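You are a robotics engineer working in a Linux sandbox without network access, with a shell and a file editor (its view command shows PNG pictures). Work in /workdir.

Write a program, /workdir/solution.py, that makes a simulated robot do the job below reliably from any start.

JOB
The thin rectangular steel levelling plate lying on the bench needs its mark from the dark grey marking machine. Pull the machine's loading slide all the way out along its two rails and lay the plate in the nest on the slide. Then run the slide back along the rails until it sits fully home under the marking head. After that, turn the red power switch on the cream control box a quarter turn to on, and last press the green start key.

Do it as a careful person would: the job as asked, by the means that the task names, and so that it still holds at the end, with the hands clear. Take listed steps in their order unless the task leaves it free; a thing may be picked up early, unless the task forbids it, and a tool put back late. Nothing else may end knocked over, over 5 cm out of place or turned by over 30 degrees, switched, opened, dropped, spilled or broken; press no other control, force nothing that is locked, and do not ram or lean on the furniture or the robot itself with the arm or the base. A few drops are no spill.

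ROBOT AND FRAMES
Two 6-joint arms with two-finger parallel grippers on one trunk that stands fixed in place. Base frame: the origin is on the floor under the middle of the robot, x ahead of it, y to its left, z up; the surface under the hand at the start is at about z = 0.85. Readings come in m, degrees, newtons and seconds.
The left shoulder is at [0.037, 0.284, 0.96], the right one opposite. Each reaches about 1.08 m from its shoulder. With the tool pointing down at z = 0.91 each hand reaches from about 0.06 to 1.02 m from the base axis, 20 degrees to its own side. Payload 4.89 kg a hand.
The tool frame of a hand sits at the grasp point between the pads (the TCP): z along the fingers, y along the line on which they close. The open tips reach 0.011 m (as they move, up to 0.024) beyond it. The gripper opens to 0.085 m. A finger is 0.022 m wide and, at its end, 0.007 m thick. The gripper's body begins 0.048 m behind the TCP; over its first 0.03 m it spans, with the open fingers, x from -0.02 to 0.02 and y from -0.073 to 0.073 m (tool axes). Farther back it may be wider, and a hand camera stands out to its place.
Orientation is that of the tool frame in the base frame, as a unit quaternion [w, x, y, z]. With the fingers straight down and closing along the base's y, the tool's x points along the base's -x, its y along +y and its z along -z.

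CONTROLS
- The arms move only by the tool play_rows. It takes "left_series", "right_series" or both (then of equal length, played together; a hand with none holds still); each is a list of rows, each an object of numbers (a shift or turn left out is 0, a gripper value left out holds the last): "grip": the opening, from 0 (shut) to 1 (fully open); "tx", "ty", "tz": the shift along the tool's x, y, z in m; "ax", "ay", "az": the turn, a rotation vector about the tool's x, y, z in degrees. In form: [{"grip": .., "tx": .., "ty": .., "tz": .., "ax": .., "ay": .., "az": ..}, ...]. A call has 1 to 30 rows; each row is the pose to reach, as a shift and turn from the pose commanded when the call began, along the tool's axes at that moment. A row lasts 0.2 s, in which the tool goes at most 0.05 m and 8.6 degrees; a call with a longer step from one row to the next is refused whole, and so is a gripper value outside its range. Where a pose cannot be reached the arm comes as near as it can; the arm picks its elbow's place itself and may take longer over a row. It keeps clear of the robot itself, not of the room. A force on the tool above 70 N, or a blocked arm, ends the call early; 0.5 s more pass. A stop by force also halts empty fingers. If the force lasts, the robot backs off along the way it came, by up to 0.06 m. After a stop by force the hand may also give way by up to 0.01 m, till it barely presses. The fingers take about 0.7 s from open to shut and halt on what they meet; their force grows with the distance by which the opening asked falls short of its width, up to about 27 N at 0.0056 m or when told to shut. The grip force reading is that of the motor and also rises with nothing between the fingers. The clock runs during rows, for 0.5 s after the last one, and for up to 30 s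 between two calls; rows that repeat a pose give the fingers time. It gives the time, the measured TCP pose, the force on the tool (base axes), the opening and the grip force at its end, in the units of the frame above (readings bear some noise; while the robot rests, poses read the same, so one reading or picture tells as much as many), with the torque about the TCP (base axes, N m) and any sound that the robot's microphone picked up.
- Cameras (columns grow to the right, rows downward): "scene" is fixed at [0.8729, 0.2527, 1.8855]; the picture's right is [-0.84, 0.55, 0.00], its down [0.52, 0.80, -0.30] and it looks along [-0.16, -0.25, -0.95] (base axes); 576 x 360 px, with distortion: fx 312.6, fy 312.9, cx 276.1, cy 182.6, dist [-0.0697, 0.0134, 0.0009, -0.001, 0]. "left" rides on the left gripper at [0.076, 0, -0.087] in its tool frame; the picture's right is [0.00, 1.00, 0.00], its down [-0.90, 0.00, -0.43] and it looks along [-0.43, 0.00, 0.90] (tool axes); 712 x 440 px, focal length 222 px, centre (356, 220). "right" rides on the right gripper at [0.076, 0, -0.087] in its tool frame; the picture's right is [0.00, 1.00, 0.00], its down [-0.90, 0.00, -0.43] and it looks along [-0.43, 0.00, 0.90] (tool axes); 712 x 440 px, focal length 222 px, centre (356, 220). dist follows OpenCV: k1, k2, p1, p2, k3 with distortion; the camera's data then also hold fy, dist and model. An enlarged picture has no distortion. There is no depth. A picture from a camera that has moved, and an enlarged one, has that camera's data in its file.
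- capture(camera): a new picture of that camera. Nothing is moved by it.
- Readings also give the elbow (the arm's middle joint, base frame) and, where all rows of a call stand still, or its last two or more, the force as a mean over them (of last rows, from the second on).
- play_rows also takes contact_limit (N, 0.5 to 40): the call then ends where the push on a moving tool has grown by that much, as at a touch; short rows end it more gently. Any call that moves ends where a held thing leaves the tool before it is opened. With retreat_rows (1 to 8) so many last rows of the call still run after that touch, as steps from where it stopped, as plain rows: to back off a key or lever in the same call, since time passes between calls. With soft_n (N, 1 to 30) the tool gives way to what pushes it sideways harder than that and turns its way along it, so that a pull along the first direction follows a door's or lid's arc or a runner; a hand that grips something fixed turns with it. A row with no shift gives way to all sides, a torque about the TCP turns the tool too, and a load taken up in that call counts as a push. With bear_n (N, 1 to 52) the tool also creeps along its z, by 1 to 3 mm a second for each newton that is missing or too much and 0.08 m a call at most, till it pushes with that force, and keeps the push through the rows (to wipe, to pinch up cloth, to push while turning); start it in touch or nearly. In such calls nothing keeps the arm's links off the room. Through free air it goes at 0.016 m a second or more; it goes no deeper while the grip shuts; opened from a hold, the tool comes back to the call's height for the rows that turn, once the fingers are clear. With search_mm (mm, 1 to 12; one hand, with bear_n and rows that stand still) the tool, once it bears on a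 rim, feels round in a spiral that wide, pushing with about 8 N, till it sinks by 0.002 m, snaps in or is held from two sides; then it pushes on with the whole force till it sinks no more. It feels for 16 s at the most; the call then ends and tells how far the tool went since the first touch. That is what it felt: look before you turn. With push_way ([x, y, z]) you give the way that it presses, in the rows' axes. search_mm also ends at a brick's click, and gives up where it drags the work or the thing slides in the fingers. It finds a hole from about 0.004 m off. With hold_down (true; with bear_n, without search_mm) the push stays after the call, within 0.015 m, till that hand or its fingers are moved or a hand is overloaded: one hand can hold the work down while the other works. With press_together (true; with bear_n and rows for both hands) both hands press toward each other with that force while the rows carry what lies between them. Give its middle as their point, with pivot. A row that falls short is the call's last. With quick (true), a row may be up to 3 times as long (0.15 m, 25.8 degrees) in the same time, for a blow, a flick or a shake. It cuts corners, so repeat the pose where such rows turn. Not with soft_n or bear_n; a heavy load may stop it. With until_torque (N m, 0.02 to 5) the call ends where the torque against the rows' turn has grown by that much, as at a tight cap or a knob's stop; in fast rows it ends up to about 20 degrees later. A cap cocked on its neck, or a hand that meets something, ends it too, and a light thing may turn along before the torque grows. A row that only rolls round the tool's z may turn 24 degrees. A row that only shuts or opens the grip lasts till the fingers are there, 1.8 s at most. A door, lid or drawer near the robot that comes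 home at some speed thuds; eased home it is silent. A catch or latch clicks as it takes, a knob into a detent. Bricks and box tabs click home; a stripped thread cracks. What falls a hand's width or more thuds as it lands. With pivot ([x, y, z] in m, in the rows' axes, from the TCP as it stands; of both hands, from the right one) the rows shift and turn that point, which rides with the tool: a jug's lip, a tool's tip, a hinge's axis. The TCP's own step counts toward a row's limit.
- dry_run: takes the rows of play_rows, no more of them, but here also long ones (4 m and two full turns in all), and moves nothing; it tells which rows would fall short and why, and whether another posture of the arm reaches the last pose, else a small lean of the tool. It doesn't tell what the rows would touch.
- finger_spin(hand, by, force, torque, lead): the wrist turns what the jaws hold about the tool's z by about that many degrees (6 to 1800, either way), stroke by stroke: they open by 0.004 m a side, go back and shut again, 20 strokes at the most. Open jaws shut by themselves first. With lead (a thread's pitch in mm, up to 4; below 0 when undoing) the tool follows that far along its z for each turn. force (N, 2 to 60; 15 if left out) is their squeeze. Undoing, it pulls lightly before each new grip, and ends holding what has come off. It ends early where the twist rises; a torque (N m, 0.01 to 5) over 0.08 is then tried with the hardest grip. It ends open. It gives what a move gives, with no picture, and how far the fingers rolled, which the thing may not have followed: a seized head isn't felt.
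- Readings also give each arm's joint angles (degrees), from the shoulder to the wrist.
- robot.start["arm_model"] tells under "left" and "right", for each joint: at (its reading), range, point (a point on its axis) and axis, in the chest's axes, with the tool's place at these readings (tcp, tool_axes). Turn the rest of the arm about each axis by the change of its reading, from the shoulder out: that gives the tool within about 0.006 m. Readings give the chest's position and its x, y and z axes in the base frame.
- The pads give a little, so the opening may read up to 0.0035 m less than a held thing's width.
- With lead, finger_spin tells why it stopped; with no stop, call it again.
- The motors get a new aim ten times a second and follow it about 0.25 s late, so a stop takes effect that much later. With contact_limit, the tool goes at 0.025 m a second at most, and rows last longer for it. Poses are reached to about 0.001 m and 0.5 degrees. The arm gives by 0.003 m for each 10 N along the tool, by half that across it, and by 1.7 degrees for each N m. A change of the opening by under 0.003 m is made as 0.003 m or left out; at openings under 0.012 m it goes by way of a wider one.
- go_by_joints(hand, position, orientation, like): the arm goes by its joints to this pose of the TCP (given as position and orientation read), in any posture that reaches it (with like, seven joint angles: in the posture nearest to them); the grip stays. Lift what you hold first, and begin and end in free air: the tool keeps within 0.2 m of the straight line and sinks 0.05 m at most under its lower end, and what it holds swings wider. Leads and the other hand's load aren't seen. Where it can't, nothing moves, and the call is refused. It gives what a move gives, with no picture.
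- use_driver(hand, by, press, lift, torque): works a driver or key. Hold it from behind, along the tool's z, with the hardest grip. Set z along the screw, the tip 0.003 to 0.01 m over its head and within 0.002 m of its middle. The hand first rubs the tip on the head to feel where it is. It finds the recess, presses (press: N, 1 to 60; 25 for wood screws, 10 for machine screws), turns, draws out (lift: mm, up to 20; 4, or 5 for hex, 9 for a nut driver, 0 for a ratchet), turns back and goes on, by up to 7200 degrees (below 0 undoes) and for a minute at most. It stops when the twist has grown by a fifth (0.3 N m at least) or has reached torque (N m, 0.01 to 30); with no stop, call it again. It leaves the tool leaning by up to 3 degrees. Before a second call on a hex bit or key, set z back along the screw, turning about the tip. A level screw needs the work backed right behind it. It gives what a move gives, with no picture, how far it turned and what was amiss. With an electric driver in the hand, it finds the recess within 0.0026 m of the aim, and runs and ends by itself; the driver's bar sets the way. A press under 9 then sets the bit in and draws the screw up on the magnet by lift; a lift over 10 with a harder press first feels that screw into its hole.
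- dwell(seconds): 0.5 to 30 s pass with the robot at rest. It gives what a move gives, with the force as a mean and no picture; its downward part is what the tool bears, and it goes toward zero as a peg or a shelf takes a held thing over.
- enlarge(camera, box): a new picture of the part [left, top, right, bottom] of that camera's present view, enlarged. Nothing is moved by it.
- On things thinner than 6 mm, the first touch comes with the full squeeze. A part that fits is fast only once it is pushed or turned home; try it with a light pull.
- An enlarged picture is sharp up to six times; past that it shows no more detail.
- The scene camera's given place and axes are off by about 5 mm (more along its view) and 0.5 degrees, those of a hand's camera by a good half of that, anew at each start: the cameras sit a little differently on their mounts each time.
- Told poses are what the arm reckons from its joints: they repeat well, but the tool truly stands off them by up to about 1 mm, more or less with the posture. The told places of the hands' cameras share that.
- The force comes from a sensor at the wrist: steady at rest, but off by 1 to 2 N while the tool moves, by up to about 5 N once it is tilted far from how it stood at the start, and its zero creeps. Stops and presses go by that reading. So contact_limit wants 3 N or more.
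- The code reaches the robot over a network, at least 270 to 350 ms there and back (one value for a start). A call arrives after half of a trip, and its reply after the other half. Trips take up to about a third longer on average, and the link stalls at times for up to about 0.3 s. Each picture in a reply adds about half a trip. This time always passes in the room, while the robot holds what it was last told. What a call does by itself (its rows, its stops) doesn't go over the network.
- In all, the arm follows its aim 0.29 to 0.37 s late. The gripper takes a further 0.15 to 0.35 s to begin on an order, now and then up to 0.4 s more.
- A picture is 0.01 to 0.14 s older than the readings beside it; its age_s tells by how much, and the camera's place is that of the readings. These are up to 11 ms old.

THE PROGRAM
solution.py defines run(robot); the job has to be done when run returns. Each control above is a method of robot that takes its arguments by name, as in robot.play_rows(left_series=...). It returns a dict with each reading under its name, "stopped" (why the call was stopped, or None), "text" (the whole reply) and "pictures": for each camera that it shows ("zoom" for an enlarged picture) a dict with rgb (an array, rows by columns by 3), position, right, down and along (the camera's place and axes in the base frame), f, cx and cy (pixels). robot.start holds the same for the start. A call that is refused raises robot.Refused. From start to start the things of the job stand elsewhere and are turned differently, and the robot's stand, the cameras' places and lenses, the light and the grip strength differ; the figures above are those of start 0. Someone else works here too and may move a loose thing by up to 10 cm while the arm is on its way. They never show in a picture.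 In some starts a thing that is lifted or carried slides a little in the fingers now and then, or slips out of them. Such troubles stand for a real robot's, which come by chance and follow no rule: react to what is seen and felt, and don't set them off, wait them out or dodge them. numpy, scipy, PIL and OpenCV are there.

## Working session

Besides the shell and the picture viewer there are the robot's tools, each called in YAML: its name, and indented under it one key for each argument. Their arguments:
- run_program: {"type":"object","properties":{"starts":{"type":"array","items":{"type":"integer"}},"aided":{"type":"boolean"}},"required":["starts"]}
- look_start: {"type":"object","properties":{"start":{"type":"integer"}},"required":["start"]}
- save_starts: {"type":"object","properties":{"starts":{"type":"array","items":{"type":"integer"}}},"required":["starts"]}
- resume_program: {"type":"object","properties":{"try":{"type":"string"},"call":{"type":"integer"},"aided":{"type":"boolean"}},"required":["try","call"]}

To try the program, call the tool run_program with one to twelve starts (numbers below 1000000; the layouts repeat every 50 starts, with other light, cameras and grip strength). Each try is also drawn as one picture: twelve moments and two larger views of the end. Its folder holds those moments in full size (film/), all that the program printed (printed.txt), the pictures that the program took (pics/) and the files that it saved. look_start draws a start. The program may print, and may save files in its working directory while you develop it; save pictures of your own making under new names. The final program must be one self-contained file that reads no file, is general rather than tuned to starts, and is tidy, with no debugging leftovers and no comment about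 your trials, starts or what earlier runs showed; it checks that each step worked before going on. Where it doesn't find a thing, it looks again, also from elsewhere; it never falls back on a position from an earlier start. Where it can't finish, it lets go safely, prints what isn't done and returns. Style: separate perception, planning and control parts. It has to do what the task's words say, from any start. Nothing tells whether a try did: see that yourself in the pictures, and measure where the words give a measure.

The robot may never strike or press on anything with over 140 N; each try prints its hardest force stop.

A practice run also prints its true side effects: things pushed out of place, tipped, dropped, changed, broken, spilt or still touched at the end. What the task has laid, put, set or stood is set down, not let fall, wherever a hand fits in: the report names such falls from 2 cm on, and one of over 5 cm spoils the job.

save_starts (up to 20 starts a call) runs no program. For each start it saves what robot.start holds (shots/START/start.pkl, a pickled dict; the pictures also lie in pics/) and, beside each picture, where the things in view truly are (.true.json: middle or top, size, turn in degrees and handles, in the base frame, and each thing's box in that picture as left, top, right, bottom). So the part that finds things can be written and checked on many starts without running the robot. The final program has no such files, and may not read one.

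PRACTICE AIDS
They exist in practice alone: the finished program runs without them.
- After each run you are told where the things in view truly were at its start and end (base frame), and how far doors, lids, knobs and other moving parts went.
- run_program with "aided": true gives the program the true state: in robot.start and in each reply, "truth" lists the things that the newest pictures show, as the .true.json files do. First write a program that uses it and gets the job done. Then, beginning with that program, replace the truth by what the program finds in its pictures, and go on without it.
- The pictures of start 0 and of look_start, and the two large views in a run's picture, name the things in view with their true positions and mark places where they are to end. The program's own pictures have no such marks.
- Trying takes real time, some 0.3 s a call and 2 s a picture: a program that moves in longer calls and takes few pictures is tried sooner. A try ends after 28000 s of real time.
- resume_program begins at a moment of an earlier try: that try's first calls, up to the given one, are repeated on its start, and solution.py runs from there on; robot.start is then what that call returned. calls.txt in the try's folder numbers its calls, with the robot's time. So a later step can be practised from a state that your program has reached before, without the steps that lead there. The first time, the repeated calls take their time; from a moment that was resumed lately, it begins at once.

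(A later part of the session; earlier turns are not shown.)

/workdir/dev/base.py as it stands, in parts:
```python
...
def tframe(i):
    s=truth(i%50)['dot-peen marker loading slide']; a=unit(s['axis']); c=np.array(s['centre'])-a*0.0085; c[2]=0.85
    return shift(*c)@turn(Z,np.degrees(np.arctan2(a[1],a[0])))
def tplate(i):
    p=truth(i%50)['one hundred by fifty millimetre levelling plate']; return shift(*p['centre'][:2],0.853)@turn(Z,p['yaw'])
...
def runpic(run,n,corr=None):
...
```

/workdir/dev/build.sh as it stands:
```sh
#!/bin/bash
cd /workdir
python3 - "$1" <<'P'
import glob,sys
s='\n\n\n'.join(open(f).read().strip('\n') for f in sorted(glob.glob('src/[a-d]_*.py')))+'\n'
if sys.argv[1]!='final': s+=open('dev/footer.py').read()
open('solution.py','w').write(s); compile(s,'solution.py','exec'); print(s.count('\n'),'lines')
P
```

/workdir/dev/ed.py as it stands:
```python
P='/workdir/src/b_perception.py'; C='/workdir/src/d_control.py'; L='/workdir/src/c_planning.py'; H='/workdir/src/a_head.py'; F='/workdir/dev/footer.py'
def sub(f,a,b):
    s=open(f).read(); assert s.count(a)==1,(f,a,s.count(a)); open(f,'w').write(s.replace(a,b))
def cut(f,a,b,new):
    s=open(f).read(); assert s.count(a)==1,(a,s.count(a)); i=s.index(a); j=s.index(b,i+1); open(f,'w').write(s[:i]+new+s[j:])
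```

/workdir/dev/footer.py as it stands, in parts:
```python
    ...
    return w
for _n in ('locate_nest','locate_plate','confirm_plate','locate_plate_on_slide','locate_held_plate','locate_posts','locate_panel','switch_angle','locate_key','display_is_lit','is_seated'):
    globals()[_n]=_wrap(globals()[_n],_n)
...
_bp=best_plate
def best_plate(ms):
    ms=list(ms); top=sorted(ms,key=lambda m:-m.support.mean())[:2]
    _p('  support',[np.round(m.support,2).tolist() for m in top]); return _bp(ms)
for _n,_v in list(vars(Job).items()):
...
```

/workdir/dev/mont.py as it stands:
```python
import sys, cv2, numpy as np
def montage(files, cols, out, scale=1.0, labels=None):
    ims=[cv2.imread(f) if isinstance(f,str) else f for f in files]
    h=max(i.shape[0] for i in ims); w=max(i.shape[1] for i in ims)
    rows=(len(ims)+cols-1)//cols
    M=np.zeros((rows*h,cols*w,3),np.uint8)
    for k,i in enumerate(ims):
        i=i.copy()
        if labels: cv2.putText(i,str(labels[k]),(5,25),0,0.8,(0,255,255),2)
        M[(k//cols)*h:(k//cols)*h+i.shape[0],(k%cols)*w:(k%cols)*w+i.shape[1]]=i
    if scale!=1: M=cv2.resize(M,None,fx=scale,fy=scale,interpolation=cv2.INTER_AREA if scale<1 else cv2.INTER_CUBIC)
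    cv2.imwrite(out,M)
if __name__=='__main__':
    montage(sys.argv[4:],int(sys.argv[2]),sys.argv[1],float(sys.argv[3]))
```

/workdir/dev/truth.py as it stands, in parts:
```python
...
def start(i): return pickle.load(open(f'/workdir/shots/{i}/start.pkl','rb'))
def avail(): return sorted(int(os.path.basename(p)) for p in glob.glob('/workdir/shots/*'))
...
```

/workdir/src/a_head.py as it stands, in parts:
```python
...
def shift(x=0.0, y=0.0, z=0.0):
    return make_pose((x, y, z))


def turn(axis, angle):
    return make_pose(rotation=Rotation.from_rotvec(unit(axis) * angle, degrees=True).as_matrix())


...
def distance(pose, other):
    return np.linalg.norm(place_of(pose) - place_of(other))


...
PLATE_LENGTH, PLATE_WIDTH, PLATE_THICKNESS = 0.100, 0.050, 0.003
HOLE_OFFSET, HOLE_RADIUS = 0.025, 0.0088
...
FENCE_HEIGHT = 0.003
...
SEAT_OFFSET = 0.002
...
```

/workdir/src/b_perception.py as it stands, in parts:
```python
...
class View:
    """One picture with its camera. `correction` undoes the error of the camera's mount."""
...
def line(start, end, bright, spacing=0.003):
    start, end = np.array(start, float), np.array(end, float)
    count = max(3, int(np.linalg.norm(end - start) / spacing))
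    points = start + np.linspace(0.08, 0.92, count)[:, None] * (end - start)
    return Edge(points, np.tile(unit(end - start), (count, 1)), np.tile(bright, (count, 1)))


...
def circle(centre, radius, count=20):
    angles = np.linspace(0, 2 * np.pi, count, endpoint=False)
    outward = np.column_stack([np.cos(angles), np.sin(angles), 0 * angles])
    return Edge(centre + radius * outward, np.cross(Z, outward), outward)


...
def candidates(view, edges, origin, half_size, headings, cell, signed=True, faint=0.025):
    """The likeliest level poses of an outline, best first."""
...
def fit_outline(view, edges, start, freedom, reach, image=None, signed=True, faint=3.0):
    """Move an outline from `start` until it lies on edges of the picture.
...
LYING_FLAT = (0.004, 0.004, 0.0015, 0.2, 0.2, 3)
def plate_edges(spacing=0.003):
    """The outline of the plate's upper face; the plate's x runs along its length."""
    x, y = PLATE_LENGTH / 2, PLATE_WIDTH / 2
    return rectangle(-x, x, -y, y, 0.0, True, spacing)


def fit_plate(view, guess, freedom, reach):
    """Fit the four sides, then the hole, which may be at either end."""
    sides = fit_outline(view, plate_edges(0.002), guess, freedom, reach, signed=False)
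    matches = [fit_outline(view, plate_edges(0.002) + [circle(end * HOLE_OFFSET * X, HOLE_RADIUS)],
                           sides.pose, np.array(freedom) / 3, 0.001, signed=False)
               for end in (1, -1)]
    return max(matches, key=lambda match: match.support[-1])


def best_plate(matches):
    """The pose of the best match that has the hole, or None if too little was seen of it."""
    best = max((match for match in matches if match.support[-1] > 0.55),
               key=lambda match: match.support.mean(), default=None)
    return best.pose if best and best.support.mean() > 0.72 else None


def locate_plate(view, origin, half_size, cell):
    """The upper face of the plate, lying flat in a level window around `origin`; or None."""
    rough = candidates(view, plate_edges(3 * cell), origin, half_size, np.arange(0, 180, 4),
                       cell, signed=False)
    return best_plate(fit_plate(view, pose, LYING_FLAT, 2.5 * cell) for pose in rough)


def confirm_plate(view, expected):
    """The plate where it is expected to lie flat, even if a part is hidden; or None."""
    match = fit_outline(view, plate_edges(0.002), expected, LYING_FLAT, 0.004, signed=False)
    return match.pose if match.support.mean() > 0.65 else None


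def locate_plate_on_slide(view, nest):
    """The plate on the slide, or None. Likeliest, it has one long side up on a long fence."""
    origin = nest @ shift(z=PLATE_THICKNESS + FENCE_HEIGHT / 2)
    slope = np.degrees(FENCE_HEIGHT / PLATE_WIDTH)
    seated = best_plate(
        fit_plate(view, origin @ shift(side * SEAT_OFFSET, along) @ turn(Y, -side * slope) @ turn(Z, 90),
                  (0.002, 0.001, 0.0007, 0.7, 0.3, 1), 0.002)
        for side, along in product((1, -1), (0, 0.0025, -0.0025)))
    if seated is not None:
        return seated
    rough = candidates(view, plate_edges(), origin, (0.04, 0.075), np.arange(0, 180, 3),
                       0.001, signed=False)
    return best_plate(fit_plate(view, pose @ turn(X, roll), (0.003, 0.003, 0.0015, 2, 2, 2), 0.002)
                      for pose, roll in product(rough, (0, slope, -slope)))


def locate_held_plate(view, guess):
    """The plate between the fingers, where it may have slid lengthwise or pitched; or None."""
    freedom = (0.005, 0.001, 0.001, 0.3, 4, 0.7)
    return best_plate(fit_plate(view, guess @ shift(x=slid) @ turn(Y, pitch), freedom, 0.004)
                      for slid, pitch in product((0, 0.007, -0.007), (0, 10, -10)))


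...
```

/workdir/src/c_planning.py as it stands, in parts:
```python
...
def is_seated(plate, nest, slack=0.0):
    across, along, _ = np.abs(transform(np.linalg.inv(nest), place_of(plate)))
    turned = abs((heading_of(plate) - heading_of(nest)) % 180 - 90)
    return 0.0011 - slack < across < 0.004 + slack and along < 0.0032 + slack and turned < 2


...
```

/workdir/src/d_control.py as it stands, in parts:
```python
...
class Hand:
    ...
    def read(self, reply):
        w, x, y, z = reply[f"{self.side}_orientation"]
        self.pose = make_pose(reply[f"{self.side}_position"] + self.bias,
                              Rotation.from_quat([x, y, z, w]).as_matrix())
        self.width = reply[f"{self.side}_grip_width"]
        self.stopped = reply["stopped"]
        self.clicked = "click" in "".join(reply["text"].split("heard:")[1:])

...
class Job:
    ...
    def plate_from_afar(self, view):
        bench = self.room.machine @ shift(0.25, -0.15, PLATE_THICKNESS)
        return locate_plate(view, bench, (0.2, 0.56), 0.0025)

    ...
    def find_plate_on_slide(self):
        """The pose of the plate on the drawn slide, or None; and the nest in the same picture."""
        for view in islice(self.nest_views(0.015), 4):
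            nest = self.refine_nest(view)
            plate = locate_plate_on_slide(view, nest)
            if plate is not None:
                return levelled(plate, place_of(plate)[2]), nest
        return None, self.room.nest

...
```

View /tmp/a.png

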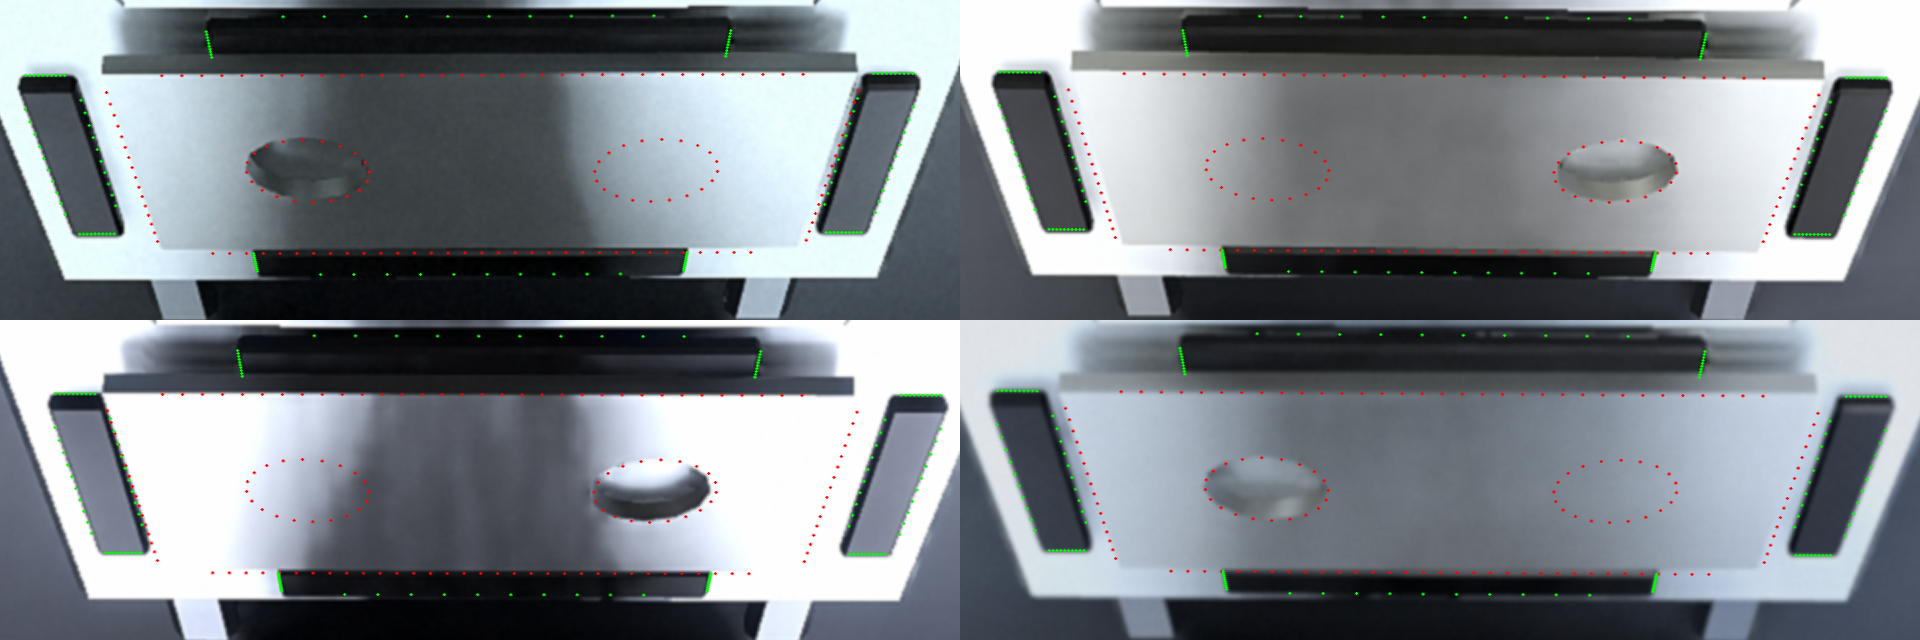

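```bash
cd /workdir/dev; python3 - <<'E'
from ed import *
cut(P,"def fit_plate(view","def best_plate(",'''def fit_plate(view, guess, freedom, reach):
    """Fit the four sides and the hole, which may be at either end."""
    matches = [fit_outline(view, plate_edges(0.004) + [circle(end * HOLE_OFFSET * X, HOLE_RADIUS)],
                           guess, freedom, reach, signed=False)
               for end in (1, -1)]
    return max(matches, key=lambda match: match.support[-1])


''')
sub(P,"(0.002, 0.001, 0.0007, 0.7, 0.3, 1), 0.002)","(0.002, 0.001, 0.0007, 0.7, 0.3, 1), 0.001)")
E
python3 p10.py
cat > p12.py <<'E'
from base import *
import base
bp=best_plate; sup=[]
def spy(ms):
    ms=list(ms); sup.append(max(ms,key=lambda m:m.support.mean()).support); return bp(ms)
base.best_plate=spy
# wide hand views, and empty nests
for d in sorted(glob.glob('/workdir/runs/01[01]*')):
    T=open(d+'/printed.txt').read().split('\n'); r=os.path.basename(d); last=None
    for i,l in enumerate(T):
        m=re.search(r'\[(\d+)\] (capture|enlarge) (left|right) TRUE plate (\[.*\]) yaw (\S+) tilt (\S+) slide (\S+)',l)
        if not m: continue
        c=eval(m[4]); tp=shift(c[0],c[1],0.853)@turn(Z,float(m[5]))
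        k=re.search(r'locate_nest -> .* W\[(.*)\] h(\S+)',T[i+1])
        if k and c[2]<0.86:
            nest=shift(*np.array(k[1].split(),float)/1000)@turn(Z,float(k[2])); p=locate_plate_on_slide(runpic(r,int(m[1])),nest)
            print(r,m[1],'empty nest',p is None,sup[-2:])
        elif m[2]=='capture' and (m[4],m[7])!=last:
            last=(m[4],m[7]); v=runpic(r,int(m[1])); p=locate_plate(v,shift(c[0]+.02,c[1]-.01,0.853),(.2,.2),0.0015)
            print(r,m[1],'bench' if c[2]<.86 else 'on slide',None if p is None else round(distance(p,tp)*1000,1),sup[-1])
for i in avail():
    v=View(start(i)['pictures']['scene']); p=locate_plate(v,tframe(i)@shift(0.25,-0.15,0.003),(0.2,0.56),0.0025)
    print(i,None if p is None else round(distance(p,tplate(i))*1000),sup[-1] if p is None else '',end='; ')
E
python3 p12.py
```

```text
010_start17 50 0.17 [ 0.2 -2.3  3.9 -3.5 -0.   0.3] [ 1.3 -2.   5.3 -3.5 -0.   0.2] [ 0.4 -2.2  4.4 -3.4 -0.1  0.3] [0.96 0.36 1.   1.   0.95] 0.1
010_start17 62 -0.0 [ 0.4  0.5  3.5 -3.6 -0.2  0.4] [-0.2 -2.   5.2 -3.8 -0.   0.5] None [1.   0.   0.42 0.75 0.15] 0.3
011_start0 62 0.17 [ 0.7 -2.5  3.3 -3.5 -0.1  0.1] [ 0.8 -2.4  3.6 -3.6 -0.1  0.1] [ 0.9 -2.4  3.9 -3.6 -0.1  0.1] [1. 1. 1. 1. 1.] 0.1
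011_start0 66 0.17 [ 0.8 -2.4  3.6 -3.5 -0.1  0.1] [ 0.7 -2.4  3.3 -3.5 -0.1  0.1] [ 0.7 -2.4  3.4 -3.5 -0.1  0.1] [1. 1. 1. 1. 1.] 0.1
011_start0 123 -0.0 [-1.9 -4.   5.  -4.3  0.1  0.4] [-1.9 -3.7  4.8 -4.3  0.1  0.3] [-1.8 -2.6  4.1 -4.  -0.   0.1] [1.   0.76 0.83 1.   0.4 ] 0.3
011_start1 114 0.17 [-1.3 -2.3  4.  -3.5  0.1 -0.1] [-1.3 -2.3  4.1 -3.6  0.1 -0.1] [-1.  -2.3  3.6 -3.5  0.1 -0.1] [1.   0.96 1.   1.   0.95] 0.1
011_start1 123 0.17 [ 2.2 -2.   4.2 -3.5  0.  -0.2] [ 2.3 -2.1  3.9 -3.4 -0.  -0.2] [ 2.2 -2.1  4.  -3.5 -0.  -0.2] [1.   0.96 1.   1.   0.85] 0.1
011_start1 135 0.0 None [ 2.6 -1.9  3.8 -3.7  0.  -0.3] None [1.   0.96 0.   0.92 0.7 ] 0.3
011_start2 55 0.17 [-1.  -2.5  4.1 -3.6 -0.  -0.4] [-1.1 -2.5  4.4 -3.6  0.1 -0.4] [-1.1 -2.6  4.3 -3.6  0.  -0.4] [1.  1.  1.  1.  0.8] 0.1
011_start2 67 0.0 None None None [1.   0.76 0.92 0.08 0.45] 0.4
011_start3 86 0.17 [ 0.5 -2.6  3.5 -3.5 -0.1  0.4] [ 0.6 -2.5  4.2 -3.5 -0.1  0.3] [ 0.6 -2.5  3.7 -3.8 -0.4  0.4] [1.   0.96 1.   1.   0.95] 0.2
011_start3 98 -0.0 [ 0.6 -2.4  3.6 -3.9 -0.1  0.3] [ 0.6 -2.4  3.6 -3.9 -0.1  0.3] None [1.   0.96 0.58 0.92 0.95] 0.2
011_start6 72 0.17 [ 0.8 -3.1  3.5 -3.7  0.3 -0.2] [ 0.9 -3.1  3.4 -3.6  0.2 -0.2] [ 0.5 -3.   4.1 -3.5  0.1 -0.2] [0.4  0.84 1.   0.92 0.3 ] 0.3
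011_start6 86 0.0 [ 0.6 -1.7  3.3 -3.9 -0.  -0.3] None [ 0.4 -2.4  3.7 -4.   0.  -0.2] [1.   0.96 0.58 0.92 0.95] 0.2
010_start17 10 empty nest True [array([0.8 , 0.72, 0.92, 0.  , 0.15]), array([0.8 , 0.72, 1.  , 0.58, 0.1 ])]
010_start17 12 bench 1.2 [1.   1.   1.   1.   0.95]
010_start17 27 empty nest True [array([0.  , 0.8 , 0.  , 0.83, 0.  ]), array([0.8 , 0.04, 0.92, 0.67, 0.  ])]
010_start17 29 bench 1.9 [1.   1.   1.   1.   0.95]
011_start0 12 empty nest True [array([0.8 , 0.84, 0.83, 0.  , 0.3 ]), array([0.44, 0.6 , 1.  , 1.  , 0.25])]
011_start0 14 bench 0.3 [1. 1. 1. 1. 1.]
011_start0 23 bench 0.7 [1. 1. 1. 1. 1.]
011_start0 36 empty nest True [array([0.12, 0.8 , 0.25, 0.92, 0.05]), array([0.32, 0.8 , 0.83, 0.75, 0.1 ])]
011_start0 38 bench 0.6 [1. 1. 1. 1. 1.]
011_start0 64 on slide None [0.68 1.   0.25 0.58 0.55]
011_start1 12 empty nest True [array([0.8 , 1.  , 0.83, 0.  , 0.15]), array([0.32, 0.36, 1.  , 1.  , 0.35])]
011_start1 14 bench 1.8 [1. 1. 1. 1. 1.]
011_start1 23 bench 2.3 [1. 1. 1. 1. 1.]
011_start1 36 empty nest True [array([0.8 , 0.04, 0.42, 0.92, 0.  ]), array([0.76, 0.04, 0.83, 0.92, 0.  ])]
011_start1 38 bench 2.3 [1.   0.96 0.67 1.   0.7 ]
011_start2 12 bench 0.6 [1. 1. 1. 1. 1.]
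011_start2 13 empty nest True [array([0.8 , 0.96, 0.83, 0.17, 0.25]), array([0.8 , 0.96, 1.  , 0.42, 0.2 ])]
011_start2 17 empty nest True [array([0.76, 0.96, 0.  , 0.83, 0.25]), array([0.72, 0.72, 0.42, 1.  , 0.45])]
011_start2 32 empty nest True [array([0.8 , 0.08, 0.  , 0.83, 0.05]), array([0.76, 0.12, 0.75, 0.83, 0.  ])]
011_start2 34 bench 1.7 [1. 1. 1. 1. 1.]
011_start3 12 bench 2.2 [1.  1.  1.  1.  0.9]
011_start3 13 empty nest True [array([0.88, 0.76, 0.08, 0.92, 0.2 ]), array([0.88, 0.8 , 1.  , 0.5 , 0.15])]
011_start3 17 empty nest True [array([0.32, 0.8 , 0.75, 0.75, 0.25]), array([0.76, 0.72, 1.  , 0.75, 0.25])]
011_start3 32 empty nest True [array([0.08, 0.84, 0.92, 0.  , 0.  ]), array([0.08, 0.76, 0.75, 0.83, 0.  ])]
011_start3 34 bench 2.0 [1. 1. 1. 1. 1.]
011_start3 49 bench 1.1 [1. 1. 1. 1. 1.]
011_start3 63 bench 0.9 [1. 1. 1. 1. 1.]
011_start6 12 bench 1.1 [1.   1.   1.   1.   0.95]
011_start6 13 empty nest True [array([0.8 , 0.56, 0.  , 0.92, 0.3 ]), array([0.88, 0.8 , 0.83, 0.42, 0.15])]
011_start6 17 empty nest True [array([0.8 , 0.8 , 0.  , 0.83, 0.35]), array([0.4, 0.4, 1. , 1. , 0.4])]
011_start6 32 empty nest True [array([0.8 , 0.04, 0.  , 0.83, 0.  ]), array([0.76, 0.2 , 0.75, 0.75, 0.  ])]
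011_start6 34 bench 1.6 [1. 1. 1. 1. 1.]
011_start6 49 bench 1.0 [1. 1. 1. 1. 1.]
011_start6 74 on slide None [0.   1.   0.83 0.92 0.2 ]
011_start6 88 on slide None [0.   1.   1.   0.83 0.5 ]
011_start8 11 empty nest True [array([0.8 , 1.  , 0.83, 0.  , 0.05]), array([0.8 , 0.72, 0.08, 1.  , 0.15])]
011_start8 13 bench 0.5 [1. 1. 1. 1. 1.]
011_start8 27 empty nest True [array([0.16, 0.8 , 0.  , 0.67, 0.  ]), array([0.12, 0.76, 0.83, 0.92, 0.  ])]
011_start8 29 bench 2.1 [1.  1.  1.  1.  0.9]
0 4 ; 1 4 ; 2 15 ; 3 7 ; 4 None [1.   1.   1.   1.   0.45]; 5 8 ; 6 8 ; 7 5 ; 8 6 ; 9 13 ; 10 3 ; 11 5 ; 12 12 ; 13 8 ; 14 9 ; 15 13 ; 16 18 ; 17 11 ; 18 3 ; 19 10 ; 20 10 ; 21 10 ; 22 2 ; 23 5 ; 24 7 ; 25 5 ; 26 4 ; 27 None [0.84 0.96 0.75 1.   0.3 ]; 28 6 ; 29 5 ; 
```

```bash
cd /workdir/dev; python3 - <<'E'
from ed import *
sub(P,"(0.002, 0.001, 0.0007, 0.7, 0.3, 1), 0.001)","(0.002, 0.001, 0.0007, 0.7, 0.3, 1), 0.002)")
sub(P,"def locate_held_plate(",'''def nest_is_loaded(view, nest):
    """Whether a low view from the front shows the plate's side beyond both ends of the fence."""
    x = SEAT_OFFSET + PLATE_WIDTH / 2
    edges = [line((x, end * 0.037, z), (x, end * 0.046, z), Z, 0.001)
             for end, z in product((1, -1), (FENCE_HEIGHT, FENCE_HEIGHT + PLATE_THICKNESS))]
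    match = fit_outline(view, edges, nest, (0.0015, 0, 0.0005, 0, 0, 0.5), 0.0015, signed=False, faint=5.0)
    return match.support.mean() > 0.6


def locate_held_plate(''')
cut(P,"def best_plate(","def confirm_plate(",'''def best_plate(matches, hole=0.55):
    """The pose of the best match that has enough of the hole, or None if none is good."""
    best = max((match for match in matches if match.support[-1] >= hole),
               key=lambda match: match.support.mean(), default=None)
    return best.pose if best and best.support.mean() > 0.72 else None


def locate_plate(view, origin, half_size, cell, hole=0.55):
    """The upper face of the plate, lying flat in a level window around `origin`; or None."""
    rough = candidates(view, plate_edges(3 * cell), origin, half_size, np.arange(0, 180, 4),
                       cell, signed=False)
    return best_plate((fit_plate(view, pose, LYING_FLAT, 2.5 * cell) for pose in rough), hole)


''')
sub(C,"(0.2, 0.56), 0.0025)","(0.2, 0.56), 0.0025, hole=0)")
sub(C,'''        plate = locate_plate_on_slide(view, nest)
        if plate is None or not is_seated(plate, nest, 0.002):
''','''        if not nest_is_loaded(view, nest):
''')
sub(F,"def best_plate(ms):","def best_plate(ms,*a):"); sub(F,"return _bp(ms)","return _bp(ms,*a)"); sub(F,"'is_seated')","'is_seated','nest_is_loaded')")
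E
cat > p13.py <<'E'
from base import *
import base
rng=np.random.default_rng(0); fo=fit_outline; sup=[]
def spy(*a,**k):
    m=fo(*a,**k); sup.append(m.support.mean()); return m
for d in sorted(glob.glob('/workdir/runs/'+(sys.argv[1] if len(sys.argv)>1 else '01[01]')+'*')):
    T=open(d+'/trace.txt' if os.path.exists(d+'/trace.txt') else d+'/printed.txt').read().split('\n'); r=os.path.basename(d)
    for i,l in enumerate(T):
        m=re.search(r'\[(\d+)\] enlarge (left|right) TRUE plate (\[.*\]) yaw (\S+) tilt (\S+) slide (\S+)',l)
        if not m or abs(float(m[6]))>0.01: continue
        k=re.search(r'locate_nest -> .* W\[(.*)\] h(\S+)',T[i+1])
        if not k: continue
        nest=shift(*np.array(k[1].split(),float)/1000)@turn(Z,float(k[2])); v=runpic(r,int(m[1])); sup.clear(); base.fit_outline=spy
        [nest_is_loaded(v,nest@shift(*rng.uniform(-1,1,3)*.0005)) for j in range(4)]; base.fit_outline=fo
        print(r,m[1],'loaded' if eval(m[3])[2]>.89 else 'empty',np.array(sup))
E
python3 p13.py; cd ..; dev/build.sh; python3 dev/p4.py | tail -30 | sed 's/| right.*key ./ /' | cut -c1-150
```

```text
010_start17 10 empty [0. 0. 0. 0.]
010_start17 62 loaded [1. 1. 1. 1.]
011_start0 12 empty [0. 0. 0. 0.]
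011_start0 123 loaded [0.94 0.97 0.97 0.97]
011_start1 12 empty [0. 0. 0. 0.]
011_start1 135 loaded [0.97 0.97 1.   0.97]
011_start2 13 empty [0.   0.06 0.   0.  ]
011_start2 17 empty [0. 0. 0. 0.]
011_start2 67 loaded [0.5  0.97 0.97 0.94]
011_start3 13 empty [0.08 0.   0.06 0.03]
011_start3 17 empty [0. 0. 0. 0.]
011_start3 98 loaded [0.97 0.97 0.97 0.97]
011_start6 13 empty [0.11 0.08 0.11 0.08]
011_start6 17 empty [0. 0. 0. 0.]
011_start6 86 loaded [0.97 0.94 0.97 0.94]
011_start8 11 empty [0. 0. 0. 0.]
1558 lines
0  | left: home Y pull Y outv Y grasps 3 pick - drag [0.03 0.01] pv Y sw Y key Y   3.6
1  | left: home Y pull Y outv Y grasps 3 pick - drag [0.06 0.01] pv Y sw Y key Y   0.5
2  | left: home Y pull Y outv Y grasps 3 pick Y carry 5 pv Y sw Y key Y   0.1
3  | left: home Y pull Y outv Y grasps 3 pick Y carry 5 pv Y sw Y key Y   0.2
4  | left: home Y pull Y outv Y grasps 3 pick Y carry 5 pv Y sw Y key Y   5.6
5  | left: home Y pull Y outv Y grasps 3 pick Y carry 5 pv Y sw Y key Y   0.1
6  | left: home Y pull Y outv Y grasps 3 pick Y carry 5 pv Y sw Y key Y   3.7
7  | left: home Y pull Y outv Y grasps 3 pick - drag [-0.01 -0.06] pv Y sw Y key Y   0.8
8  | left: home Y pull Y outv Y grasps 6 pick Y carry 5 pv - sw - key -   0.1
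9  | left: home Y pull Y outv Y grasps 3 pick - drag [0.16 0.08] pv Y sw Y key Y   1.7
10  | left: home Y pull Y outv Y grasps 3 pick Y carry 5 pv Y sw Y key Y   4.4
11  | left: home Y pull Y outv Y grasps 3 pick - drag [ 0.06 -0.02] pv Y sw Y key Y   2.7
12  | left: home Y pull Y outv Y grasps 3 pick Y carry 5 pv Y sw Y key Y   6.0
13  | left: home Y pull Y outv Y grasps 3 pick Y carry 5 pv Y sw Y key Y   0.1
14  | left: home Y pull Y outv Y grasps 3 pick - drag [0.09 0.01] pv Y sw Y key Y   3.8
15  | left: home Y pull Y outv Y grasps 3 pick Y carry 5 pv Y sw Y key Y   4.3
16  | left: home Y pull Y outv Y grasps 3 pick Y carry 5 pv Y sw Y key Y   0.1
17  | left: home Y pull Y outv Y grasps 3 pick Y carry 5 pv Y sw Y key Y   0.1
18  | left: home Y pull Y outv Y grasps 3 pick Y carry 5 pv Y sw Y key Y   0.1
19  | left: home Y pull Y outv Y grasps 3 pick Y carry 5 pv Y sw Y key Y   0.1
20  | left: home Y pull Y outv Y grasps 3 pick Y carry 5 pv Y sw Y key Y   0.1
21  | left: home Y pull Y outv Y grasps 3 pick Y carry 5 pv Y sw Y key Y   6.3
22  | left: home Y pull Y outv Y grasps 3 pick Y carry 5 pv Y sw Y key Y   0.1
23  | left: home Y pull Y outv Y grasps 3 pick Y carry 5 pv Y sw Y key Y   0.1
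24  | left: home Y pull Y outv Y grasps 3 pick Y carry 5 pv Y sw Y key Y   0.2
25  | left: home Y pull Y outv Y grasps 3 pick Y carry 5 pv Y sw Y key Y   0.1
26  | left: home Y pull Y outv Y grasps 3 pick Y carry 5 pv Y sw Y key Y   4.0
27  | left: home Y pull Y outv Y grasps 3 pick Y carry 5 pv Y sw Y key Y   0.1
28  | left: home Y pull Y outv Y grasps 3 pick - drag [ 0.05 -0.03] pv Y sw Y key Y   0.5
29  | left: home Y pull Y outv Y grasps 3 pick Y carry 5 pv Y sw Y key Y   0.1
```

```bash
cd /workdir/dev; python3 - <<'E'
from ed import *
sub(P,"return match.support.mean() > 0.6\n","return match.support.mean() > 0.4\n")
E
cd ..; dev/build.sh
```

```text
1558 lines
```

run_program:
  starts: [8,6,1,4,7,9,10,11]
  aided: true

```text
start 8: the program ran to its end; ended at 195 s after 89 calls; force stops 0; side effects: none; picture: runs/012_start8/film.png
truly, at the start (base frame, m): dot-peen marker loading slide middle [1.011, 0.02, 0.894], slid to 0.0 (shut 0.0, open 0.17); one hundred by fifty millimetre levelling plate middle [0.65, 0.307, 0.851], turned -140.0 degrees; dot-peen marker marking nest top [1.02, 0.02, 0.9], turned -90.0 degrees; dot-peen marker power switch middle [0.937, -0.17, 0.916], turned to 0.0 degrees (shut 0.0, open 90.0); dot-peen marker start key middle [0.943, -0.31, 0.92], slid to -0.0 (shut 0.0, open 0.005)
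truly, at the end (base frame, m): dot-peen marker loading slide middle [1.011, 0.02, 0.894], slid to 0.0 (shut 0.0, open 0.17); one hundred by fifty millimetre levelling plate middle [1.018, 0.019, 0.903], turned -90.0 degrees; dot-peen marker marking nest top [1.02, 0.02, 0.9], turned -90.0 degrees; dot-peen marker power switch middle [0.937, -0.17, 0.916], turned to 90.0 degrees (shut 0.0, open 90.0); dot-peen marker start key middle [0.943, -0.31, 0.92], slid to -0.0 (shut 0.0, open 0.005)
truly, parts that move: dot-peen marker loading slide slides from 0 (shut) to 170 (open) mm: 0 at the start, 0 to 170 on the way, 0 at the end; dot-peen marker power switch turns from 0 (shut) to 90 (open) degrees: 0 at the start, 0 to 90 on the way, 90 at the end; dot-peen marker start key slides from 0 (shut) to 5 (open) mm: -0 at the start, -0 to 4.4 on the way, -0 at the end; tip dresser feed lever turns from 0 (shut) to 75 (open) degrees: -0 at the start, -0 to -0 on the way, -0 at the end; tip dresser dressing head slides from 0 (shut) to 112 (open) mm: -0 at the start, -0 to -0 on the way, -0 at the end; dot-peen marker stylus slides from 0 (shut) to 47 (open) mm: 0 at the start, 0 to 45.6 on the way, 45.6 at the end; dot-peen marker text dial turns from 0 (shut) to 90 (open) degrees: -0 at the start, -0 to -0 on the way, -0 at the end; caps drawer slides from 0 (shut) to 464 (open) mm: 0 at the start, 0 to 0 on the way, 0 at the end
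calibrate find_plate pull_slide_out pick_plate carry_plate lay_plate seat_plate push_slide_home read_panel calibrate read_panel
The plate is loaded, the power is on and the start key has been pressed.

start 6: the program ran to its end; ended at 236 s after 119 calls; force stops 0; side effects: none; picture: runs/012_start6/film.png
truly, at the start (base frame, m): dot-peen marker loading slide middle [0.906, -0.029, 0.894], slid to 0.0 (shut 0.0, open 0.17); one hundred by fifty millimetre levelling plate middle [0.895, 0.441, 0.851], turned -35.0 degrees; dot-peen marker marking nest top [0.912, -0.035, 0.9], turned -135.0 degrees; dot-peen marker power switch middle [0.719, -0.111, 0.916], turned to 0.0 degrees (shut 0.0, open 90.0); dot-peen marker start key middle [0.624, -0.214, 0.92], slid to -0.0 (shut 0.0, open 0.005); dot-peen marker text dial middle [0.669, -0.16, 0.916], turned to -0.0 degrees (shut 0.0, open 90.0); dot-peen marker stylus middle [0.912, -0.035, 1.046], slid to 0.0 (shut 0.0, open 0.047); mushroomed electrode middle [0.936, 0.52, 0.88], turned -135.0 degrees
truly, at the end (base frame, m): dot-peen marker loading slide middle [0.906, -0.029, 0.894], slid to 0.0 (shut 0.0, open 0.17); one hundred by fifty millimetre levelling plate middle [0.911, -0.033, 0.903], turned -135.0 degrees; dot-peen marker marking nest top [0.912, -0.035, 0.9], turned -135.0 degrees; dot-peen marker power switch middle [0.719, -0.111, 0.916], turned to 90.0 degrees (shut 0.0, open 90.0); dot-peen marker start key middle [0.624, -0.214, 0.92], slid to -0.0 (shut 0.0, open 0.005)
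truly, parts that move: dot-peen marker loading slide slides from 0 (shut) to 170 (open) mm: 0 at the start, 0 to 170 on the way, 0 at the end; dot-peen marker power switch turns from 0 (shut) to 90 (open) degrees: 0 at the start, 0 to 90 on the way, 90 at the end; dot-peen marker start key slides from 0 (shut) to 5 (open) mm: -0 at the start, -0 to 4.4 on the way, -0 at the end; dot-peen marker text dial turns from 0 (shut) to 90 (open) degrees: -0 at the start, -0 to -0 on the way, -0 at the end; dot-peen marker stylus slides from 0 (shut) to 47 (open) mm: 0 at the start, 0 to 45.6 on the way, 45.6 at the end; caps drawer slides from 0 (shut) to 464 (open) mm: 0 at the start, 0 to 0 on the way, 0 at the end; bushes drawer slides from 0 (shut) to 464 (open) mm: 0 at the start, 0 to 0 on the way, 0 at the end; tip dresser dressing head slides from 0 (shut) to 112 (open) mm: -0 at the start, -0 to -0 on the way, -0 at the end
calibrate find_plate pull_slide_out pick_plate carry_plate find_plate pick_plate carry_plate seat_plate find_plate pick_plate carry_plate lay_plate seat_plate push_slide_home read_panel read_panel
The plate is loaded, the power is on and the start key has been pressed.

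start 1: the program ran to its end; ended at 193 s after 92 calls; force stops 0; side effects: none; picture: runs/012_start1/film.png
truly, at the start (base frame, m): dot-peen marker loading slide middle [0.906, -0.1, 0.894], slid to 0.0 (shut 0.0, open 0.17); one hundred by fifty millimetre levelling plate middle [0.734, 0.02, 0.851], turned -1.0 degrees; dot-peen marker marking nest top [0.912, -0.106, 0.9], turned -135.0 degrees; dot-peen marker power switch middle [0.719, -0.182, 0.916], turned to 0.0 degrees (shut 0.0, open 90.0); dot-peen marker start key middle [0.624, -0.285, 0.92], slid to -0.0 (shut 0.0, open 0.005); dot-peen marker text dial middle [0.669, -0.231, 0.916], turned to -0.0 degrees (shut 0.0, open 90.0); dot-peen marker stylus middle [0.912, -0.106, 1.046], slid to 0.0 (shut 0.0, open 0.047)
truly, at the end (base frame, m): dot-peen marker loading slide middle [0.906, -0.1, 0.894], slid to 0.0 (shut 0.0, open 0.17); one hundred by fifty millimetre levelling plate middle [0.911, -0.104, 0.903], turned 45.0 degrees; dot-peen marker marking nest top [0.912, -0.106, 0.9], turned -135.0 degrees; dot-peen marker power switch middle [0.719, -0.182, 0.916], turned to 90.0 degrees (shut 0.0, open 90.0); dot-peen marker start key middle [0.624, -0.285, 0.92], slid to -0.0 (shut 0.0, open 0.005); dot-peen marker text dial middle [0.669, -0.231, 0.916], turned to -0.0 degrees (shut 0.0, open 90.0)
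truly, parts that move: dot-peen marker loading slide slides from 0 (shut) to 170 (open) mm: 0 at the start, 0 to 170 on the way, 0 at the end; dot-peen marker power switch turns from 0 (shut) to 90 (open) degrees: 0 at the start, 0 to 90 on the way, 90 at the end; dot-peen marker start key slides from 0 (shut) to 5 (open) mm: -0 at the start, -0 to 4.6 on the way, -0 at the end; dot-peen marker text dial turns from 0 (shut) to 90 (open) degrees: -0 at the start, -0 to -0 on the way, -0 at the end; dot-peen marker stylus slides from 0 (shut) to 47 (open) mm: 0 at the start, 0 to 45.6 on the way, 0.3 at the end; caps drawer slides from 0 (shut) to 464 (open) mm: 0 at the start, 0 to 0 on the way, 0 at the end; bushes drawer slides from 0 (shut) to 464 (open) mm: 0 at the start, 0 to 0 on the way, 0 at the end
calibrate find_plate slide_plate find_plate pull_slide_out pick_plate carry_plate lay_plate seat_plate push_slide_home read_panel read_panel
The plate is loaded, the power is on and the start key has been pressed.

start 4: the program ran to its end; ended at 166 s after 82 calls; force stops 0; side effects: none; picture: runs/012_start4/film.png
truly, at the start (base frame, m): dot-peen marker loading slide middle [0.835, -0.029, 0.894], slid to 0.0 (shut 0.0, open 0.17); one hundred by fifty millimetre levelling plate middle [0.931, 0.385, 0.851], turned 15.0 degrees; dot-peen marker marking nest top [0.841, -0.035, 0.9], turned -135.0 degrees; dot-peen marker power switch middle [0.648, -0.111, 0.916], turned to 0.0 degrees (shut 0.0, open 90.0); dot-peen marker start key middle [0.554, -0.214, 0.92], slid to -0.0 (shut 0.0, open 0.005); dot-peen marker text dial middle [0.599, -0.16, 0.916], turned to -0.0 degrees (shut 0.0, open 90.0); dot-peen marker stylus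 middle [0.841, -0.035, 1.046], slid to 0.0 (shut 0.0, open 0.047)
truly, at the end (base frame, m): dot-peen marker loading slide middle [0.835, -0.029, 0.894], slid to 0.0 (shut 0.0, open 0.17); one hundred by fifty millimetre levelling plate middle [0.84, -0.034, 0.903], turned 45.0 degrees; dot-peen marker marking nest top [0.841, -0.035, 0.9], turned -135.0 degrees; dot-peen marker power switch middle [0.648, -0.111, 0.916], turned to 90.0 degrees (shut 0.0, open 90.0); dot-peen marker start key middle [0.554, -0.214, 0.92], slid to -0.0 (shut 0.0, open 0.005); dot-peen marker text dial middle [0.599, -0.16, 0.916], turned to -0.0 degrees (shut 0.0, open 90.0)
truly, parts that move: dot-peen marker loading slide slides from 0 (shut) to 170 (open) mm: 0 at the start, 0 to 170 on the way, 0 at the end; dot-peen marker power switch turns from 0 (shut) to 90 (open) degrees: 0 at the start, 0 to 90 on the way, 90 at the end; dot-peen marker start key slides from 0 (shut) to 5 (open) mm: -0 at the start, -0 to 4.3 on the way, -0 at the end; dot-peen marker text dial turns from 0 (shut) to 90 (open) degrees: -0 at the start, -0 to -0 on the way, -0 at the end; dot-peen marker stylus slides from 0 (shut) to 47 (open) mm: 0 at the start, 0 to 45.6 on the way, 45.6 at the end; caps drawer slides from 0 (shut) to 464 (open) mm: 0 at the start, 0 to 0 on the way, 0 at the end; tip dresser dressing head slides from 0 (shut) to 112 (open) mm: -0 at the start, -0 to -0 on the way, -0 at the end; tip dresser power switch turns from 0 (shut) to 90 (open) degrees: 0 at the start, 0 to 0 on the way, 0 at the end
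calibrate find_plate pull_slide_out pick_plate carry_plate lay_plate seat_plate push_slide_home read_panel read_panel
The plate is loaded, the power is on and the start key has been pressed.

start 7: the program ran to its end; ended at 189 s after 93 calls; force stops 0; side effects: none; picture: runs/012_start7/film.png
truly, at the start (base frame, m): dot-peen marker loading slide middle [0.871, -0.065, 0.894], slid to 0.0 (shut 0.0, open 0.17); one hundred by fifty millimetre levelling plate middle [0.81, 0.121, 0.851], turned -46.0 degrees; dot-peen marker power switch middle [0.684, -0.146, 0.916], turned to 0.0 degrees (shut 0.0, open 90.0); dot-peen marker start key middle [0.589, -0.25, 0.92], slid to -0.0 (shut 0.0, open 0.005); dot-peen marker text dial middle [0.634, -0.196, 0.916], turned to -0.0 degrees (shut 0.0, open 90.0); dot-peen marker stylus middle [0.877, -0.071, 1.046], slid to 0.0 (shut 0.0, open 0.047); caps drawer middle [0.704, 0.004, 0.688], slid to 0.0 (shut 0.0, open 0.464)
truly, at the end (base frame, m): dot-peen marker loading slide middle [0.871, -0.065, 0.894], slid to 0.0 (shut 0.0, open 0.17); one hundred by fifty millimetre levelling plate middle [0.875, -0.069, 0.903], turned -135.0 degrees; dot-peen marker power switch middle [0.684, -0.146, 0.916], turned to 89.6 degrees (shut 0.0, open 90.0); dot-peen marker start key middle [0.589, -0.25, 0.92], slid to -0.0 (shut 0.0, open 0.005); dot-peen marker text dial middle [0.634, -0.196, 0.916], turned to -0.0 degrees (shut 0.0, open 90.0)
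truly, parts that move: dot-peen marker loading slide slides from 0 (shut) to 170 (open) mm: 0 at the start, 0 to 170 on the way, 0 at the end; dot-peen marker power switch turns from 0 (shut) to 90 (open) degrees: 0 at the start, 0 to 90 on the way, 89.6 at the end; dot-peen marker start key slides from 0 (shut) to 5 (open) mm: -0 at the start, -0 to 4.4 on the way, -0 at the end; dot-peen marker text dial turns from 0 (shut) to 90 (open) degrees: -0 at the start, -0 to -0 on the way, -0 at the end; dot-peen marker stylus slides from 0 (shut) to 47 (open) mm: 0 at the start, 0 to 0 on the way, 0 at the end; caps drawer slides from 0 (shut) to 464 (open) mm: 0 at the start, 0 to 0 on the way, 0 at the end; bushes drawer slides from 0 (shut) to 464 (open) mm: 0 at the start, 0 to 0 on the way, 0 at the end
calibrate find_plate slide_plate find_plate pull_slide_out pick_plate carry_plate lay_plate seat_plate push_slide_home read_panel read_panel
The plate is loaded, the power is on and the start key has been pressed.

start 9: the program ran to its end; ended at 205 s after 95 calls; force stops 0; side effects: none; picture: runs/012_start9/film.png
truly, at the start (base frame, m): dot-peen marker loading slide middle [0.871, -0.065, 0.894], slid to 0.0 (shut 0.0, open 0.17); one hundred by fifty millimetre levelling plate middle [1.086, 0.395, 0.851], turned -37.0 degrees; dot-peen marker marking nest top [0.877, -0.071, 0.9], turned -135.0 degrees; dot-peen marker power switch middle [0.684, -0.146, 0.916], turned to 0.0 degrees (shut 0.0, open 90.0); dot-peen marker start key middle [0.589, -0.25, 0.92], slid to -0.0 (shut 0.0, open 0.005); dot-peen marker text dial middle [0.634, -0.196, 0.916], turned to -0.0 degrees (shut 0.0, open 90.0); dot-peen marker stylus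 middle [0.877, -0.071, 1.046], slid to 0.0 (shut 0.0, open 0.047)
truly, at the end (base frame, m): dot-peen marker loading slide middle [0.871, -0.065, 0.894], slid to 0.0 (shut 0.0, open 0.17); one hundred by fifty millimetre levelling plate middle [0.875, -0.069, 0.903], turned -135.0 degrees; dot-peen marker marking nest top [0.877, -0.071, 0.9], turned -135.0 degrees; dot-peen marker power switch middle [0.684, -0.146, 0.916], turned to 90.0 degrees (shut 0.0, open 90.0); dot-peen marker start key middle [0.589, -0.25, 0.92], slid to -0.0 (shut 0.0, open 0.005); dot-peen marker text dial middle [0.634, -0.196, 0.916], turned to -0.0 degrees (shut 0.0, open 90.0)
truly, parts that move: dot-peen marker loading slide slides from 0 (shut) to 170 (open) mm: 0 at the start, 0 to 170 on the way, 0 at the end; dot-peen marker power switch turns from 0 (shut) to 90 (open) degrees: 0 at the start, 0 to 90 on the way, 90 at the end; dot-peen marker start key slides from 0 (shut) to 5 (open) mm: -0 at the start, -0 to 4.4 on the way, -0 at the end; dot-peen marker text dial turns from 0 (shut) to 90 (open) degrees: -0 at the start, -0 to -0 on the way, -0 at the end; dot-peen marker stylus slides from 0 (shut) to 47 (open) mm: 0 at the start, 0 to 45.6 on the way, 0.3 at the end; caps drawer slides from 0 (shut) to 464 (open) mm: 0 at the start, 0 to 0 on the way, 0 at the end; bushes drawer slides from 0 (shut) to 464 (open) mm: 0 at the start, 0 to 0 on the way, 0 at the end; tip dresser power switch turns from 0 (shut) to 90 (open) degrees: 0 at the start, 0 to 0 on the way, 0 at the end
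calibrate find_plate slide_plate find_plate pull_slide_out pick_plate carry_plate lay_plate seat_plate push_slide_home read_panel read_panel
The plate is loaded, the power is on and the start key has been pressed.

start 10: the program ran to its end; ended at 179 s after 90 calls; force stops 0; side effects: none; picture: runs/012_start10/film.png
truly, at the start (base frame, m): dot-peen marker loading slide middle [0.906, -0.1, 0.894], slid to 0.0 (shut 0.0, open 0.17); one hundred by fifty millimetre levelling plate middle [0.902, 0.334, 0.851], turned -18.0 degrees; dot-peen marker marking nest top [0.912, -0.106, 0.9], turned -135.0 degrees; dot-peen marker power switch middle [0.719, -0.182, 0.916], turned to 0.0 degrees (shut 0.0, open 90.0); dot-peen marker start key middle [0.624, -0.285, 0.92], slid to -0.0 (shut 0.0, open 0.005); dot-peen marker text dial middle [0.669, -0.231, 0.916], turned to -0.0 degrees (shut 0.0, open 90.0); mushroomed electrode middle [0.971, 0.363, 0.88], turned -135.0 degrees
truly, at the end (base frame, m): dot-peen marker loading slide middle [0.906, -0.1, 0.894], slid to 0.0 (shut 0.0, open 0.17); one hundred by fifty millimetre levelling plate middle [0.911, -0.104, 0.903], turned 45.0 degrees; dot-peen marker marking nest top [0.912, -0.106, 0.9], turned -135.0 degrees; dot-peen marker power switch middle [0.719, -0.182, 0.916], turned to 90.0 degrees (shut 0.0, open 90.0); dot-peen marker start key middle [0.624, -0.285, 0.92], slid to -0.0 (shut 0.0, open 0.005); dot-peen marker text dial middle [0.669, -0.231, 0.916], turned to -0.0 degrees (shut 0.0, open 90.0)
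truly, parts that move: dot-peen marker loading slide slides from 0 (shut) to 170 (open) mm: 0 at the start, 0 to 170 on the way, 0 at the end; dot-peen marker power switch turns from 0 (shut) to 90 (open) degrees: 0 at the start, 0 to 90 on the way, 90 at the end; dot-peen marker start key slides from 0 (shut) to 5 (open) mm: -0 at the start, -0 to 4.5 on the way, -0 at the end; dot-peen marker text dial turns from 0 (shut) to 90 (open) degrees: -0 at the start, -0 to -0 on the way, -0 at the end; caps drawer slides from 0 (shut) to 464 (open) mm: 0 at the start, 0 to 0 on the way, 0 at the end; dot-peen marker stylus slides from 0 (shut) to 47 (open) mm: 0 at the start, 0 to 0 on the way, 0 at the end; bushes drawer slides from 0 (shut) to 464 (open) mm: 0 at the start, 0 to 0 on the way, 0 at the end; tip dresser dressing head slides from 0 (shut) to 112 (open) mm: -0 at the start, -0 to -0 on the way, -0 at the end
calibrate find_plate pull_slide_out pick_plate carry_plate lay_plate seat_plate push_slide_home read_panel read_panel
The plate is loaded, the power is on and the start key has been pressed.

start 11: the program ran to its end; ended at 194 s after 94 calls; force stops 0; side effects: none; picture: runs/012_start11/film.png
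truly, at the start (base frame, m): dot-peen marker loading slide middle [0.871, -0.065, 0.894], slid to 0.0 (shut 0.0, open 0.17); one hundred by fifty millimetre levelling plate middle [0.969, 0.459, 0.851], turned -151.0 degrees; dot-peen marker power switch middle [0.684, -0.146, 0.916], turned to 0.0 degrees (shut 0.0, open 90.0); dot-peen marker start key middle [0.589, -0.25, 0.92], slid to -0.0 (shut 0.0, open 0.005); dot-peen marker text dial middle [0.634, -0.196, 0.916], turned to -0.0 degrees (shut 0.0, open 90.0); dot-peen marker stylus middle [0.877, -0.071, 1.046], slid to 0.0 (shut 0.0, open 0.047)
truly, at the end (base frame, m): dot-peen marker loading slide middle [0.871, -0.065, 0.894], slid to 0.0 (shut 0.0, open 0.17); one hundred by fifty millimetre levelling plate middle [0.876, -0.069, 0.903], turned -135.0 degrees; dot-peen marker power switch middle [0.684, -0.146, 0.916], turned to 90.0 degrees (shut 0.0, open 90.0); dot-peen marker start key middle [0.589, -0.25, 0.92], slid to -0.0 (shut 0.0, open 0.005); dot-peen marker text dial middle [0.634, -0.196, 0.916], turned to -0.0 degrees (shut 0.0, open 90.0)
truly, parts that move: dot-peen marker loading slide slides from 0 (shut) to 170 (open) mm: 0 at the start, 0 to 170 on the way, 0 at the end; dot-peen marker power switch turns from 0 (shut) to 90 (open) degrees: 0 at the start, 0 to 90 on the way, 90 at the end; dot-peen marker start key slides from 0 (shut) to 5 (open) mm: -0 at the start, -0 to 4.1 on the way, -0 at the end; dot-peen marker text dial turns from 0 (shut) to 90 (open) degrees: -0 at the start, -0 to -0 on the way, -0 at the end; dot-peen marker stylus slides from 0 (shut) to 47 (open) mm: 0 at the start, 0 to 45.6 on the way, 0.3 at the end; caps drawer slides from 0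 (shut) to 464 (open) mm: 0 at the start, 0 to 0 on the way, 0 at the end; bushes drawer slides from 0 (shut) to 464 (open) mm: 0 at the start, 0 to 0 on the way, 0 at the end; tip dresser power switch turns from 0 (shut) to 90 (open) degrees: 0 at the start, 0 to 0 on the way, 0 at the end
calibrate find_plate slide_plate find_plate pull_slide_out pick_plate carry_plate lay_plate seat_plate push_slide_home read_panel read_panel
The plate is loaded, the power is on and the start key has been pressed.
```

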